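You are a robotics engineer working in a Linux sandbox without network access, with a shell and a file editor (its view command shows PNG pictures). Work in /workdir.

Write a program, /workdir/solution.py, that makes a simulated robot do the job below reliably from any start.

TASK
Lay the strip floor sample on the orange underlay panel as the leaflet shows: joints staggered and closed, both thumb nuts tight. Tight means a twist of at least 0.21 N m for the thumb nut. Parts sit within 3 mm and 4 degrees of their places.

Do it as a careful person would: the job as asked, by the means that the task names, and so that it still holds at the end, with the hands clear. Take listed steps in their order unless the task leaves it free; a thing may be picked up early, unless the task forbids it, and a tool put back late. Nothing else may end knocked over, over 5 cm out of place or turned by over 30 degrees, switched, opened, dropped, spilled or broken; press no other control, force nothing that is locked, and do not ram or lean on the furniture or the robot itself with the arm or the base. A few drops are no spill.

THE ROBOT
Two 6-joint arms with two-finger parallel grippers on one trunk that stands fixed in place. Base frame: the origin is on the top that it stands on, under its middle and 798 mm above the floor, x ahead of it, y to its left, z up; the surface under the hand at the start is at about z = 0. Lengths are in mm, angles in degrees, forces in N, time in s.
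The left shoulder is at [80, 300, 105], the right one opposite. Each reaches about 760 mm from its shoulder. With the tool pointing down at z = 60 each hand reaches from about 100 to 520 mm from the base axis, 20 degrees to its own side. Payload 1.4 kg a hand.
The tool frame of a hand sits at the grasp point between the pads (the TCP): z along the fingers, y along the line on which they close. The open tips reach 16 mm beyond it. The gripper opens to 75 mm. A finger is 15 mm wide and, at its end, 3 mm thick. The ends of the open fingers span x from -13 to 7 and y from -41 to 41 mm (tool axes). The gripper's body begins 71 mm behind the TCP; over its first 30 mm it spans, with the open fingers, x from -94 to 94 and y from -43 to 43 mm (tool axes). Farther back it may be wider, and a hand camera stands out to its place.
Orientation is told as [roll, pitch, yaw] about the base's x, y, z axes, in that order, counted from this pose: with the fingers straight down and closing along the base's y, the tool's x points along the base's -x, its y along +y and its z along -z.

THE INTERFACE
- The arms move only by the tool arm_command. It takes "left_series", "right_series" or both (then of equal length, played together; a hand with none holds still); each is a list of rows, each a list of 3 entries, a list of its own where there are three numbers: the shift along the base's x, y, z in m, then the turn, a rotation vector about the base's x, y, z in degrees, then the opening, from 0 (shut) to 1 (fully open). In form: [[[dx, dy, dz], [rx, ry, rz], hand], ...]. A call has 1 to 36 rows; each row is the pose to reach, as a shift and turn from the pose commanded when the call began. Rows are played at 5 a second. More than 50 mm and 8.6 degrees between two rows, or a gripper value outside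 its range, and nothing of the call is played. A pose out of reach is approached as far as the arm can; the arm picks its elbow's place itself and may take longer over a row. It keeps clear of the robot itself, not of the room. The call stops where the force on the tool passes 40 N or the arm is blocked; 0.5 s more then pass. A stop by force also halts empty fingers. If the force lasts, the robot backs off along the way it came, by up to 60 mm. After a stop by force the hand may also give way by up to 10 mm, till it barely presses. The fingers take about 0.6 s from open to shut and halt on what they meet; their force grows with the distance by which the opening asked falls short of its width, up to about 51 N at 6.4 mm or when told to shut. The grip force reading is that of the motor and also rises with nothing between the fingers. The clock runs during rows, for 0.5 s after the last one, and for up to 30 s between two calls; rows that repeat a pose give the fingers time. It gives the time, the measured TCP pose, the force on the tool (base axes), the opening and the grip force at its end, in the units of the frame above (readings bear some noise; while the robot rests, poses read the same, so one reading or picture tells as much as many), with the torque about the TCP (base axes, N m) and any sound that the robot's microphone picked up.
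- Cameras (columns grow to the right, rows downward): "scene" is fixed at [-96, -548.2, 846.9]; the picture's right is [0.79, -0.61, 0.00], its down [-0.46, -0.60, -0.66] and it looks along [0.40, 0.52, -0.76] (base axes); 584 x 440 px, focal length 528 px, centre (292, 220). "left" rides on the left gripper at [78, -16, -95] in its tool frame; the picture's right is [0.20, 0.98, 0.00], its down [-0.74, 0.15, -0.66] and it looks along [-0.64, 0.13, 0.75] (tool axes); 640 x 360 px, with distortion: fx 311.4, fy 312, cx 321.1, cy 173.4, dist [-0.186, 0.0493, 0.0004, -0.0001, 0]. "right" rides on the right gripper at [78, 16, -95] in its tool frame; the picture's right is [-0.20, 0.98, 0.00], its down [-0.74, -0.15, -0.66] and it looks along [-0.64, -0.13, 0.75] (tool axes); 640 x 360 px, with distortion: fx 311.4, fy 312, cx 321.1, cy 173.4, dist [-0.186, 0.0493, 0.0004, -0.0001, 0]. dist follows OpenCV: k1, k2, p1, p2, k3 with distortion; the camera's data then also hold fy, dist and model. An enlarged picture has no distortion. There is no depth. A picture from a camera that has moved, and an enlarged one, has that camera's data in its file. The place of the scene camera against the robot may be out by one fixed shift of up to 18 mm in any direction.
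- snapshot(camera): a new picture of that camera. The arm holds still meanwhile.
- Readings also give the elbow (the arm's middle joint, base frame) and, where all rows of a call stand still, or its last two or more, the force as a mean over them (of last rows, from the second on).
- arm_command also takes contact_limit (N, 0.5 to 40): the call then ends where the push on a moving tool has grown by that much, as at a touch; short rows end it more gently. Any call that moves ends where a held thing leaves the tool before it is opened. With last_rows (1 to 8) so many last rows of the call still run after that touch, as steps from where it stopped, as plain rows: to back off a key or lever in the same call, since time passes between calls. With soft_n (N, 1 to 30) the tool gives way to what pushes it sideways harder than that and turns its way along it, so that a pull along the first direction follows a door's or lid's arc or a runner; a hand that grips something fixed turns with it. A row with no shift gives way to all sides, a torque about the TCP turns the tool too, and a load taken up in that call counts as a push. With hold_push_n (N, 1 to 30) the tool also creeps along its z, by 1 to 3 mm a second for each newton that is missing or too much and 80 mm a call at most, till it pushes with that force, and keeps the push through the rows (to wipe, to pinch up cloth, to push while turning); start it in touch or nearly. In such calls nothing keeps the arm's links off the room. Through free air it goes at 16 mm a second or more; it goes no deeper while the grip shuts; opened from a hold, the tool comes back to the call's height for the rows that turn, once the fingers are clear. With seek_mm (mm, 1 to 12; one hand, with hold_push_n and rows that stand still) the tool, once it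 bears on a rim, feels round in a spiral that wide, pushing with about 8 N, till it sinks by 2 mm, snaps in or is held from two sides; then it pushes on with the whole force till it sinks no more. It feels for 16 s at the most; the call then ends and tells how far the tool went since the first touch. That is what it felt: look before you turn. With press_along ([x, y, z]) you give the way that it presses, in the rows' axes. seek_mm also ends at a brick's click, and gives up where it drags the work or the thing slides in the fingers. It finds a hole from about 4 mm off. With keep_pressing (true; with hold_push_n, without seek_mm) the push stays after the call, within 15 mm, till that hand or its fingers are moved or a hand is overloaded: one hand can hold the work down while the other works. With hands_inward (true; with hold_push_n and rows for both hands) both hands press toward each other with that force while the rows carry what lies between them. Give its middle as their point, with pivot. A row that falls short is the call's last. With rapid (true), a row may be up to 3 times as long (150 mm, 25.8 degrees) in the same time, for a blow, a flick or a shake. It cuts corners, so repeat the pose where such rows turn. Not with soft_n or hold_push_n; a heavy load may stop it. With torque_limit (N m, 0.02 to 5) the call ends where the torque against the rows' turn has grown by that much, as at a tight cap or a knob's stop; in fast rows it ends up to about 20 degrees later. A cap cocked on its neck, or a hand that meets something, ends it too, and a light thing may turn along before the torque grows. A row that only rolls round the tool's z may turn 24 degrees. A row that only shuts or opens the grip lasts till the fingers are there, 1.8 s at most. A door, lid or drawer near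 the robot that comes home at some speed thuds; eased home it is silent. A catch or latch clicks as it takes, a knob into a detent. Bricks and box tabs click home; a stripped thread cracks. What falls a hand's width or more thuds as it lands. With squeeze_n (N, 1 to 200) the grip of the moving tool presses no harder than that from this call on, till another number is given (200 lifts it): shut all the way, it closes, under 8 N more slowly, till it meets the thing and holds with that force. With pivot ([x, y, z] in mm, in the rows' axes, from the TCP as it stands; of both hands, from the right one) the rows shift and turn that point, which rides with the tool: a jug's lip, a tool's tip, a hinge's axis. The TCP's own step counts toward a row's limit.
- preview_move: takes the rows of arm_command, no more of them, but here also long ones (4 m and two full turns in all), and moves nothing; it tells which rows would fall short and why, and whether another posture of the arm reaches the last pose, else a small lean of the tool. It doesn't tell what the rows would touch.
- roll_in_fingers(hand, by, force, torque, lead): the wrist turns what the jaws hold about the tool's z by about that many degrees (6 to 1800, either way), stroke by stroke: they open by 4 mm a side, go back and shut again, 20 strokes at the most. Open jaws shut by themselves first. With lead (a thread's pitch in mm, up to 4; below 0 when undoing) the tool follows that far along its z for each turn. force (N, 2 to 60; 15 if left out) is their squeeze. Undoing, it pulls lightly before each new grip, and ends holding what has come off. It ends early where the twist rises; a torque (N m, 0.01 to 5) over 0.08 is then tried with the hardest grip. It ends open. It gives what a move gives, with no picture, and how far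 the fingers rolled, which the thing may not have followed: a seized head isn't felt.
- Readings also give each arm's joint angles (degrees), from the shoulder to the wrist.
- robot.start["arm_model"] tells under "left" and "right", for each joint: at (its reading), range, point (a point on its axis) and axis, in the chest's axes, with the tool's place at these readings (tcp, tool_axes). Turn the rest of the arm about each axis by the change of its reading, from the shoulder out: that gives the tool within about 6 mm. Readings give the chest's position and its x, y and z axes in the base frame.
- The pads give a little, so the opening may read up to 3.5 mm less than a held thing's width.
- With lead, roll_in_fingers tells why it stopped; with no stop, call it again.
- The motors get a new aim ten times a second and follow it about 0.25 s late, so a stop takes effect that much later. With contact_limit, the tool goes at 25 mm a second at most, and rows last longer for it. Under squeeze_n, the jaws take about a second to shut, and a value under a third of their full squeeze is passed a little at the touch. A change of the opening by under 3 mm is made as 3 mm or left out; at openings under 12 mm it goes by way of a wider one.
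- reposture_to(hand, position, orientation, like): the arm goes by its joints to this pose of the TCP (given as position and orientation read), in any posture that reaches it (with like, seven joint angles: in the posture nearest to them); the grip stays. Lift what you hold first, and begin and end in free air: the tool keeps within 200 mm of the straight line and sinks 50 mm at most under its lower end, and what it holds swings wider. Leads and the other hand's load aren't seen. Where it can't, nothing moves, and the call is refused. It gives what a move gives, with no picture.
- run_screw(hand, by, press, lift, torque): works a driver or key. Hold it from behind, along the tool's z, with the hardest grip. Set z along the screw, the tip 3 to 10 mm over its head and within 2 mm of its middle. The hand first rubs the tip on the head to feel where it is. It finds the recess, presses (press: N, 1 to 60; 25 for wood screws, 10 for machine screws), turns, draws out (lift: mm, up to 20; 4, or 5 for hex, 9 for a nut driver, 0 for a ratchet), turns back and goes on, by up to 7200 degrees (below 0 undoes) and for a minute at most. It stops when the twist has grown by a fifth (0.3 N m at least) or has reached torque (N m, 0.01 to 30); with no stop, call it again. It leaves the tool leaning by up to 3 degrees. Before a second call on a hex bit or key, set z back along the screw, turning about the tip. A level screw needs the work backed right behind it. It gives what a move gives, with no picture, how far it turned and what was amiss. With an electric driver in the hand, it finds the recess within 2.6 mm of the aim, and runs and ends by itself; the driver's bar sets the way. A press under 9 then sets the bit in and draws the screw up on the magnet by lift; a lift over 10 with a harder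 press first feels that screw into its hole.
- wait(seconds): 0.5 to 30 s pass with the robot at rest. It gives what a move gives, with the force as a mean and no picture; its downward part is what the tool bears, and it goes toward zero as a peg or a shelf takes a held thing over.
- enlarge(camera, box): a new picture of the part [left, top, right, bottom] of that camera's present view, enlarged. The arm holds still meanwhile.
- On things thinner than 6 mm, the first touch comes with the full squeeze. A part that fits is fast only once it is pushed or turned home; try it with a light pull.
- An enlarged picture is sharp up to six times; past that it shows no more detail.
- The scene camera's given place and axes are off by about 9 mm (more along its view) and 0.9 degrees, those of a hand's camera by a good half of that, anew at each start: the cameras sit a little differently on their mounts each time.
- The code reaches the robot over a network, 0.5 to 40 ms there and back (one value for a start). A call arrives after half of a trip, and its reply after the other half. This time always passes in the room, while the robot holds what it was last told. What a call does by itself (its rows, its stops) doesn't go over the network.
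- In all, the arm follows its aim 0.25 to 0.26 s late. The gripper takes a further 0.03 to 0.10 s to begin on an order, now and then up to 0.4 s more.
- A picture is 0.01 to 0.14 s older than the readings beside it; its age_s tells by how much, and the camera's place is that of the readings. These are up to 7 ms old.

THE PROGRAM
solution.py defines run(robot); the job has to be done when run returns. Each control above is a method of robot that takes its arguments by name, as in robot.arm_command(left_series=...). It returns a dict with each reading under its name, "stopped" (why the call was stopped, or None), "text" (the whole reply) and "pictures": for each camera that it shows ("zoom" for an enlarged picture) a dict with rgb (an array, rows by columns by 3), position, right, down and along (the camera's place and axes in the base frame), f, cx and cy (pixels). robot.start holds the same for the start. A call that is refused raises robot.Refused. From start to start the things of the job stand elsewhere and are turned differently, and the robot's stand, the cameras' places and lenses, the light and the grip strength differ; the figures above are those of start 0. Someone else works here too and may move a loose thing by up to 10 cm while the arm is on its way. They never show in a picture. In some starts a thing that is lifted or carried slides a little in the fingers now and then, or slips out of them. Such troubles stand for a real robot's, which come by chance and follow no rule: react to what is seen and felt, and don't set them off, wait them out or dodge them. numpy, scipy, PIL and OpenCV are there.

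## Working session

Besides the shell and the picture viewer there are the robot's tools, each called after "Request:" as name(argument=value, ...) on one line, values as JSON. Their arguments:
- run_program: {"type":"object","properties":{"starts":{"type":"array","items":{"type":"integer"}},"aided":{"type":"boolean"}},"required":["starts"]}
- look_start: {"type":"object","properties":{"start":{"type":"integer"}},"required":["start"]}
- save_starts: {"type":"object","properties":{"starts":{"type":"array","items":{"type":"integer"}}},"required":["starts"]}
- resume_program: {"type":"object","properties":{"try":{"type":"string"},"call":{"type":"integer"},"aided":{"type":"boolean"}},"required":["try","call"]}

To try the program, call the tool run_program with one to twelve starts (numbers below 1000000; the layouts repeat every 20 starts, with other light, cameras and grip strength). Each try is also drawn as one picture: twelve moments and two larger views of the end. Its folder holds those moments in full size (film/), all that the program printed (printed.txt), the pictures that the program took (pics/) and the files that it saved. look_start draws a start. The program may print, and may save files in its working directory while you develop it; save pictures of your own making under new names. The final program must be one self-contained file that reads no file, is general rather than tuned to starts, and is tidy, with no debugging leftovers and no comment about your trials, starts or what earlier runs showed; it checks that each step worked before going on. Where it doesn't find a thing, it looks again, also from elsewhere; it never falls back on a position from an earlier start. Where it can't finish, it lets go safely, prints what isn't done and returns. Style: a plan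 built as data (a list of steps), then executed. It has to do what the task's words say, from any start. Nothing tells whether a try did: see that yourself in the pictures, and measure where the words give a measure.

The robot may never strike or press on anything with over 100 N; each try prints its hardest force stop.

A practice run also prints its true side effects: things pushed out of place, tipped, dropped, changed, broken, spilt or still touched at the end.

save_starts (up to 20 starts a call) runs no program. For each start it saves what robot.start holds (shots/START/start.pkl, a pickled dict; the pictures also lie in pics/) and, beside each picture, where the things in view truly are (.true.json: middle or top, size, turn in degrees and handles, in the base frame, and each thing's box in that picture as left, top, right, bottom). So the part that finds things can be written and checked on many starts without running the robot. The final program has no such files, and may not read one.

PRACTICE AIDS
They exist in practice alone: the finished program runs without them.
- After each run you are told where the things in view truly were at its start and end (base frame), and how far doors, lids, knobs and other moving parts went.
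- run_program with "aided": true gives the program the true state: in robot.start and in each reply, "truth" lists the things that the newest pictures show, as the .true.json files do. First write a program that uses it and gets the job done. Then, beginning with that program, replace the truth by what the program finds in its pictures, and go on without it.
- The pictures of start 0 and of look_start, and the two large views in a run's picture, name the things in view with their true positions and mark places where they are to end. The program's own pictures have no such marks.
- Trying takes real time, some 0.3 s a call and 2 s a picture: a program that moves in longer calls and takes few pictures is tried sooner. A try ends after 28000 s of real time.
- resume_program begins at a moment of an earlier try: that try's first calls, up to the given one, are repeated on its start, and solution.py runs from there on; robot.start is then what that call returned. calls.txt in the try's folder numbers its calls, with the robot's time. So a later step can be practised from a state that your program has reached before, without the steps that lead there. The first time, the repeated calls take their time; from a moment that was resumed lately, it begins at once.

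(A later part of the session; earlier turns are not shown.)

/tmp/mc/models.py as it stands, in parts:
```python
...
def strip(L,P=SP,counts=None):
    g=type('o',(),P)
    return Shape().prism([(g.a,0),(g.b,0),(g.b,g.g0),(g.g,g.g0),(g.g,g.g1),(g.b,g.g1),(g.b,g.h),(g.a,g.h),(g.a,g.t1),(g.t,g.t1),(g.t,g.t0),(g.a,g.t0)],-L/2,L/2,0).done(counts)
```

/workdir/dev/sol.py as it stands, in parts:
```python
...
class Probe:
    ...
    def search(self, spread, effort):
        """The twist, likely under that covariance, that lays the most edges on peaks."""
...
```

```bash
cd /workdir; sed -n 1,330p solution.py
```

```text
"""Lays the strip floor sample: eight strips, the skirting, the threshold bar and two thumb nuts.

The hand cameras find the panel, which then serves as the target that calibrates both arms.
Every part is found by fitting its edges to pictures, is measured again in the hand, and is
looked at once more where it ends. Lengths are in mm and angles in degrees; a pose is a 4 x 4
matrix, and most functions take whole arrays of poses.
"""
import collections
import contextlib
import itertools

import cv2
import numpy as np
from scipy.optimize import linprog
from scipy.spatial.transform import Rotation


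class Trouble(Exception):
    """A step did not work; it may be tried again."""


# ---------------------------------------------------------------- poses

RAD = np.pi / 180
X, Y, Z = 0, 1, 2


def spin(axis, angle):
    """The turn about one coordinate axis."""
    angle = np.asarray(angle, float) * RAD
    i, j = (axis + 1) % 3, (axis + 2) % 3
    pose = np.zeros(angle.shape + (4, 4))
    pose[..., axis, axis] = pose[..., 3, 3] = 1
    pose[..., i, i] = pose[..., j, j] = np.cos(angle)
    pose[..., j, i] = np.sin(angle)
    pose[..., i, j] = -pose[..., j, i]
    return pose


def shift(x=0, y=0, z=0):
    place = np.stack(np.broadcast_arrays(x, y, z), -1)
    pose = np.tile(np.eye(4), place.shape[:-1] + (1, 1))
    pose[..., :3, 3] = place
    return pose


def twist(step):
    """The pose for a shift and a rotation vector, six numbers in all."""
    step = np.array(step, float)
    pose = shift(step[..., 0], step[..., 1], step[..., 2])
    turn = Rotation.from_rotvec(step[..., 3:].reshape(-1, 3) * RAD).as_matrix()
    pose[..., :3, :3] = turn.reshape(step.shape[:-1] + (3, 3))
    return pose


def untwist(pose):
    turn = Rotation.from_matrix(pose[..., :3, :3].reshape(-1, 3, 3)).as_rotvec() / RAD
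    return np.concatenate([pose[..., :3, 3], turn.reshape(pose.shape[:-2] + (3,))], -1)


def inv(pose):
    back = np.zeros_like(pose)
    back[..., :3, :3] = np.swapaxes(pose[..., :3, :3], -1, -2)
    back[..., :3, 3:] = -back[..., :3, :3] @ pose[..., :3, 3:]
    back[..., 3, 3] = 1
    return back


def apply(pose, points):
    """A point or a list of points, carried by each pose."""
    points = np.asarray(points, float)
    origin = pose[..., :3, 3] if points.ndim == 1 else pose[..., None, :3, 3]
    return points @ np.swapaxes(pose[..., :3, :3], -1, -2) + origin


def flat(x, y, z, yaw):
    """A level pose."""
    return shift(x, y, z) @ spin(Z, yaw)


def yaw_of(pose):
    return np.arctan2(pose[..., 1, 0], pose[..., 0, 0]) / RAD


def tilt_of(pose):
    return np.arccos(np.clip(pose[..., 2, 2], -1, 1)) / RAD


def levelled(pose, z):
    return flat(pose[0, 3], pose[1, 3], z, yaw_of(pose))


def norm(vectors):
    return np.linalg.norm(vectors, axis=-1)


def unit(vectors):
    return vectors / np.maximum(norm(vectors), 1e-9)[..., None]


def between(start, end):
    """The shift and the turn, both in the outer axes, that lead from one pose to another."""
    step = untwist(end @ inv(start))
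    step[..., :3] = end[..., :3, 3] - start[..., :3, 3]
    return step


def stepped(pose, step):
    """The pose after a shift and a turn about its own origin, both in the outer axes."""
    step = np.asarray(step, float)
    after = twist(step) @ pose
    after[..., :3, 3] = pose[..., :3, 3] + step[..., :3]
    return after


def grid(*axes):
    """All combinations of the given values, one column for each list."""
    return np.stack(np.meshgrid(*axes, indexing="ij"), -1).reshape(-1, len(axes)).astype(float)


def spaced(low, high, gap):
    return np.linspace(low, high, int(np.ceil(abs(high - low) / gap)) + 1)


# ---------------------------------------------------------------- the things of the job
# The panel's frame lies under its middle, with y toward its wall. A part's frame lies under its
# middle too, with the same axes as the panel once the part is laid.

BOARD_TOP = 9.0
UNDERLAY, RAIL_TOP, WALL_TOP, STUD_TOP, DOWEL_TOP = 22.2, 30.5, 40.6, 50.0, 54.0
RAIL_X, WALL_Y = 121.0, 105.6
STUD_X, STUD_Y, DOWEL_X, DOWEL_Y = 90.0, -100.7, 80.0, 114.4
STRIP_HEIGHT, ROW_PITCH, NUT_HEIGHT = 18.0, 45.0, 14.0


class Shape:
    """A rigid model: points on edges for fitting, faces that hide, and boxes to keep clear of."""

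    def __init__(self, name, gap):
        self.name, self.gap = name, gap
        self.edges, self.faces, self.boxes = [], [], []

    def edge(self, start, end, normal, other_normal, outline_only=False):
        self.edges.append((start, end, normal, other_normal, outline_only))

    def prism(self, profile, low, high, axis=X, round_=False, ends=(True, True), skip=()):
        """An anticlockwise profile drawn out along an axis; skip lists corners that don't show."""
        def place(point, along):
            return np.roll([along, point[0], point[1]], axis).astype(float)

        profile = np.array(profile, float)
        sides = np.roll(profile, -1, 0) - profile
        normals = [place(unit(np.array([side[1], -side[0]])), 0) for side in sides]
        forward = place((0, 0), 1)
        for i, (corner, side) in enumerate(zip(profile, sides)):
            if i not in skip:
                self.edge(place(corner, low), place(corner, high), normals[i - 1], normals[i], round_)
            for shown, along, normal in zip(ends, (low, high), (-forward, forward)):
                if shown:
                    self.edge(place(corner, along), place(corner + side, along), normals[i], normal)
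            self.faces.append((place(corner, low), place(side, 0), forward * (high - low)))
        return self

    def rod(self, x, y, radius, low, high, sides=12, **options):
        angles = (np.arange(sides) + 0.5) * 2 * np.pi / sides
        profile = np.c_[x + radius * np.cos(angles), y + radius * np.sin(angles)]
        return self.prism(profile, low, high, Z, True, **options)

    def ring(self, x, y, radius, z, sides=12):
        """The rim of a hole or of a pin's end."""
        angles = np.arange(sides + 1) * 2 * np.pi / sides
        points = np.c_[x + radius * np.cos(angles), y + radius * np.sin(angles), np.full(sides + 1, z)]
        for start, end in zip(points, points[1:]):
            self.edge(start, end, (0, 0, 1), (0, 0, 1))
        return self

    def box(self, xs, ys, zs):
        self.boxes.append(grid(xs, ys, zs))
        return self

    def done(self):
        start, end, first, second, outline_only = (np.array(column) for column in zip(*self.edges))
        counts = np.maximum(1, np.round(norm(end - start) / self.gap)).astype(int)
        edge = np.repeat(np.arange(len(counts)), counts)
        share = np.concatenate([(np.arange(count) + 0.5) / count for count in counts])
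        self.points = start[edge] + (end - start)[edge] * share[:, None]
        self.steps = ((end - start) / counts[:, None])[edge]
        self.normals = np.stack([first[edge], second[edge]]).astype(float)
        self.outline_only = outline_only[edge]
        self.faces = np.array(self.faces)
        corners = np.concatenate(self.boxes)
        self.low, self.high = corners.min(0), corners.max(0)
        self.corners = grid(*zip(self.low, self.high))
        self.centre = (self.low + self.high) / 2
        self.radius = norm(self.high - self.centre)
        return self


def panel_shape():
    shape = Shape("panel", 7)
    x, y = 131.0, 127.5
    shape.prism([(-y, 0), (y, 0), (y, UNDERLAY), (-y, UNDERLAY)], -x, x)
    shape.edges = [edge for edge in shape.edges if min(edge[0][Z], edge[1][Z]) < 1]
    shape.edge((-RAIL_X, -y, UNDERLAY), (RAIL_X, -y, UNDERLAY), (0, 0, 1), (0, -1, 0))
    shape.edge((-RAIL_X, -y, 18), (RAIL_X, -y, 18), (0, -1, 0), (0, -1, 0))
    shape.prism([(WALL_Y, UNDERLAY), (y, UNDERLAY), (y, WALL_TOP), (WALL_Y, WALL_TOP)], -x, x, skip=[1])
    shape.edges = [edge for edge in shape.edges
                   if not (edge[0][Z] == edge[1][Z] == UNDERLAY and edge[0][X] == edge[1][X])]
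    shape.box((-x, x), (-y, y), (0, UNDERLAY)).box((-x, x), (WALL_Y, y), (0, WALL_TOP))
    for side in (-1, 1):
        a, b = sorted((side * (RAIL_X + 0.3), side * x))
        shape.prism([(UNDERLAY, a), (RAIL_TOP, a), (RAIL_TOP, b), (UNDERLAY, b)], -y, WALL_Y, Y,
                    ends=(True, False), skip=[3 if side > 0 else 0])
        shape.box((a, b), (-y, y), (0, RAIL_TOP))
        for px, py, radius, foot, top in ((side * STUD_X, STUD_Y, 4, STUD_TOP - 11, STUD_TOP),
                                          (side * DOWEL_X, DOWEL_Y, 3, WALL_TOP, DOWEL_TOP)):
            shape.rod(px, py, radius, foot, top - 1.4, ends=(False, False)).ring(px, py, radius - 1.2, top, 8)
            shape.box((px - radius, px + radius), (py - radius, py + radius), (0, top))
    return shape.done()


def strip_shape(name, length):
    x = length / 2
    profile = [(-20, 0), (25, 0), (25, 5.8), (19, 5.8), (19, 12.2), (25, 12.2), (25, 18), (-20, 18),
               (-20, 11.6), (-25, 11.3), (-25, 6.7), (-20, 6.4)]
    shape = Shape(name, 6).prism(profile, -x, x)
    return shape.box((-x, x), (-20, 25), (0, 18)).box((-x, x), (-25, -20), (6.4, 11.6)).done()


def skirting_shape():
    profile = [(-11, 0), (11, 0), (11, 50), (3, 50), (-1, 44), (-8, 41), (-11, 36.2)]
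    return Shape("skirting", 7).prism(profile, -120, 120).box((-120, 120), (-11, 11), (0, 50)).done()


def threshold_shape():
    profile = [(-24.5, 0), (19, 0), (19, 12.8), (24.5, 12.8), (24.5, 18), (-14.2, 18), (-24.5, 10.2)]
    shape = Shape("threshold bar", 7).prism(profile, -120, 120)
    shape.ring(-STUD_X, 0, 4.75, 18).ring(STUD_X, 0, 4.75, 18)
    return shape.box((-120, 120), (-24.5, 24.5), (0, 18)).done()


def nut_shape():
    shape = Shape("thumb nut", 4).rod(0, 0, 14.8, 5, NUT_HEIGHT, 24).rod(0, 0, 8, 0, 5, 16, ends=(True, False))
    return shape.ring(0, 0, 4.25, NUT_HEIGHT).box((-15, 15), (-15, 15), (0, NUT_HEIGHT)).done()


def stud_shape():
    """The end of a stud that stands out of the threshold bar, with its frame on top."""
    shape = Shape("stud", 2).rod(0, 0, 4, -9.5, -1.3, 16, ends=(False, False)).ring(0, 0, 2.9, 0)
    return shape.ring(0, 0, 4.75, -9.8, 16).box((-4, 4), (-4, 4), (-10, 0)).done()


def board_shape():
    profile = [(-190, 0), (190, 0), (190, BOARD_TOP), (-190, BOARD_TOP)]
    shape = Shape("board", 14).prism(profile, -380, 380, skip=[0, 1])
    return shape.box((-380, 380), (-190, 190), (0, BOARD_TOP)).done()


def leaflet_shape():
    """The leaflet in its own plane: the frame lies on its lower edge, with y up along its face."""
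    shape = Shape("leaflet", 12).prism([(0, -1), (288, -1), (288, 0), (0, 0)], -210, 210, skip=[0, 1])
    return shape.box((-210, 210), (0, 288), (-1, 0)).done()


PANEL, BOARD, LEAFLET = panel_shape(), board_shape(), leaflet_shape()
LONG, SHORT = strip_shape("long strip", 145), strip_shape("short strip", 95)
SKIRTING, THRESHOLD, NUT, STUD = skirting_shape(), threshold_shape(), nut_shape(), stud_shape()
LEAFLET_SLOPE = 67.0


class Thing:
    """A shape at a pose, with how well the pictures bore that pose out."""

    def __init__(self, shape, pose, score=0.0):
        self.shape, self.pose, self.score = shape, pose, score

    @property
    def centre(self):
        return apply(self.pose, self.shape.centre)

    @property
    def corners(self):
        return apply(self.pose, self.shape.corners)

    @property
    def faces(self):
        faces = self.shape.faces @ self.pose[:3, :3].T
        faces[:, 0] += self.pose[:3, 3]
        return faces


# ---------------------------------------------------------------- pictures and edge fitting

FEATURES = np.array([[1 / 3, 0.8, -0.8], [1 / 3, 0.0, 1.6], [1 / 3, -0.8, -0.8]], np.float32)


class View:
    """A picture with its camera's pose and the part of it that the fingers cover."""

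    def __init__(self, picture, pose):
        self.rgb = np.ascontiguousarray(picture["rgb"], np.uint8)
        self.focal = np.array([picture["f"], picture.get("fy") or picture["f"]], float)
        self.middle = np.array([picture["cx"], picture["cy"]], float) - 0.5
        self.bend = np.array(picture.get("dist", np.zeros(5)), float)
        self.size = np.array(self.rgb.shape[1::-1])
        self.pose = pose
        self.covered = np.zeros(self.rgb.shape[:2], np.uint8)

    @property
    def eye(self):
        return self.pose[:3, 3]

    def lens(self, local):
        """The pixels of points that are given in the camera's frame."""
        flat_ = np.clip(local[..., :2] / np.maximum(local[..., 2:], 1), -1.7, 1.7)
        r2 = (flat_ ** 2).sum(-1, keepdims=True)
        k1, k2, p1, p2, k3 = self.bend
        skew = 2 * flat_[..., :1] * flat_[..., 1:] * (p1, p2) + (r2 + 2 * flat_ ** 2) * (p2, p1)
        return (flat_ * (1 + r2 * (k1 + r2 * (k2 + r2 * k3))) + skew) * self.focal + self.middle

    def pixels(self, points):
        return self.lens(apply(inv(self.pose), points))

    def cover(self, hulls, margin):
        """Marks what convex bodies, given in the camera's frame, hide."""
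        self.covered[:] = 0
        for hull in (hull for hull in hulls if hull[:, Z].max() > 20):
            outline = cv2.convexHull(np.round(self.lens(hull)).astype(np.int32))
            cv2.fillConvexPoly(self.covered, outline, 1)
            cv2.polylines(self.covered, [outline], True, 1, max(1, int(2 * margin * self.focal[0] / 110)))
```

```bash
cd /workdir; python3 - <<'E'
import re,glob,numpy as np
def tz(l):
    m=re.search(r'\[([^\]]*)\]',l);return float(re.split(r'[ ,]+',m.group(1).strip())[2])
free=[];fin=[];marg=[]
for f in sorted(glob.glob('runs/028_*/log.txt')):
    fr=[];ti=[]
    for l in open(f):
        if ' strokes ' in l or 'STEP' in l:
            if ti and fr: marg.append(ti[-1]-max(fr));fin.append(ti[-1]);free+=fr
            fr=[];ti=[]
        elif re.search(r'\bstroke \d',l):
            if l.rstrip().endswith(('None','False')): fr.append(tz(l))
        elif 'tighten' in l: ti.append(tz(l))
    if ti and fr: marg.append(ti[-1]-max(fr));fin.append(ti[-1]);free+=fr
print(len(fin),'nuts; free-running reading min/med/max',np.percentile(free,[0,50,100]).round(2),'final',np.percentile(fin,[0,50,100]).round(2),'margin',np.sort(marg).round(2))
E
grep -E "stroke|tighten" runs/028_start1001/log.txt | cut -c1-110 | head -30
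```

```text
22 nuts; free-running reading min/med/max [0.   0.06 0.3 ] final [0.46 0.53 0.62] margin [0.2  0.26 0.37 0.37 0.38 0.38 0.4  0.4  0.4  0.42 0.42 0.42 0.43 0.44
 0.46 0.46 0.46 0.47 0.48 0.48 0.49 0.54]
strokes right 180 [  -0.26   -0.97   21.     -0.     -0.   -105.  ]
stroke 0 179.8 [-0.08, 0.02, 0.03] 28.7 None
stroke 1 179.3 [-0.01, -0.06, 0.08] 28.3 None
stroke 2 179.1 [0.3, -0.08, 0.06] 26.6 None
stroke 3 179.5 [-0.01, -0.03, 0.03] 26.6 None
stroke 4 179.2 [0.25, -0.11, 0.03] 26.6 None
stroke 5 179.3 [0.43, -0.08, 0.07] 26.9 None
stroke 6 179.2 [0.18, -0.12, 0.04] 26.6 None
stroke 7 179.3 [0.36, -0.11, 0.05] 26.6 None
stroke 8 179.3 [0.03, 0.01, 0.09] 26.6 None
stroke 9 179.5 [-0.06, 0.08, 0.06] 26.9 None
stroke 10 178.2 [0.14, -0.05, 0.3] 26.6 None
stroke 11 6.6 [0.16, -0.15, -0.12] 26.6 stopped in row 4 (right hand): the torque grew by the amount asked; th
tighten 9.6 [0.06, 0.04, 0.16] 26.6
tighten 12.6 [-0.31, 0.19, 0.31] 26.6
tighten 15.6 [-0.09, 0.06, 0.45] 26.9
tighten 18.6 [-0.22, 0.23, 0.48] 26.9
tighten 19.6 [-0.19, 0.27, 0.5] 26.9
strokes right 180 [  -0.71   -0.71   21.     -0.     -0.   -135.  ]
stroke 0 179.1 [-0.19, 0.18, 0.07] 28.3 None
stroke 1 179.0 [-0.17, 0.21, 0.08] 28.3 None
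stroke 2 179.2 [0.1, -0.02, 0.09] 28.3 None
stroke 3 179.4 [-0.02, -0.03, 0.05] 28.3 None
stroke 4 179.0 [0.13, -0.16, 0.01] 26.9 None
stroke 5 179.0 [0.16, -0.01, 0.07] 26.9 None
stroke 6 179.1 [-0.11, -0.06, 0.07] 26.6 None
stroke 7 179.0 [0.05, 0.1, 0.05] 26.9 None
stroke 8 179.2 [0.03, 0.06, 0.05] 26.9 None
stroke 9 178.8 [0.27, -0.2, 0.02] 26.9 None
stroke 10 179.0 [-0.06, 0.23, 0.05] 26.9 None
```

```bash
cd /workdir; grep -nE "#" solution.py | grep -v "# -----" | cut -c1-170; echo; grep -niE "trial|start [0-9]|run [0-9]|debug|todo|truth|pickle|\.save|imwrite|print\(" solution.py | cut -c1-160; python3 -m pyflakes solution.py 2>&1 | head; awk 'length>120' solution.py | wc -l
```

```text
126:# The panel's frame lies under its middle, with y toward its wall. A part's frame lies under its
127:# middle too, with the same axes as the panel once the part is laid.
366:    # A thing that is fitted a little too low still shows its lowest edges.
492:        # Its inner edges, white on white, may not show at all.
622:# Link masses (kg) and their places, from the upper arm outward.
624:# What the readings leave out, as usual values and standard deviations: the joints' offsets, the
625:# camera's mount, the arm's foot, and the give of the joints in degrees per N m.
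629:# A dying shake of the joints, which leaves each in the middle of its friction's dead band.
631:# A finger's sections: z, the x of its back edge, and its thickness.
777:    # -- calls
1012:    # -- moving
1065:            # Where the robot keeps an arm clear of itself, it changes the aim without telling.
1083:    # -- looking
1349:# The rectangle that each part shows from above, and the ways in which it may lie on a footprint.
1620:# A move takes a part with the tool at a pose in the part's frame, to its goal or to a new grip.
1884:# Openings, and places along a part, with which to push it: two fingers far apart push it straightest.
2308:            # Between the heights of the rail and of the row's first strip, it moves that one up to its rail.
2414:        # While the nut may hang on the thread it doesn't count as carried, so that a mishap lets it go.

439:        for width, trials in ((3, 1500), (2, 600), (1.2, 400), (0.8, 300)):
440:            trials = int(trials * effort)
448:                    tried = np.r_[np.zeros((1, 6)), random.standard_normal((2 * trials, 6)) * 0.9]
451:                    parents = best[(random.random(trials) ** 2 * len(best)).astype(int)]
452:                    tried = np.r_[best, parents + random.standard_normal((trials, 6)) @ jump.T]
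1607:            print("Calibrating anew: %s" % trouble)
2551:            print("%s: %s" % (step.name, trouble))
2576:        print("The floor sample is laid, and both thumb nuts are tight.")
2578:        print("Stopped: %s. Not done: %s." % (trouble, "; ".join(step.name for step in plan)))
2583:            print("The %s hand is not clear: %s." % (arm.name, trouble))
python3.13: No module named pyflakes
0
```

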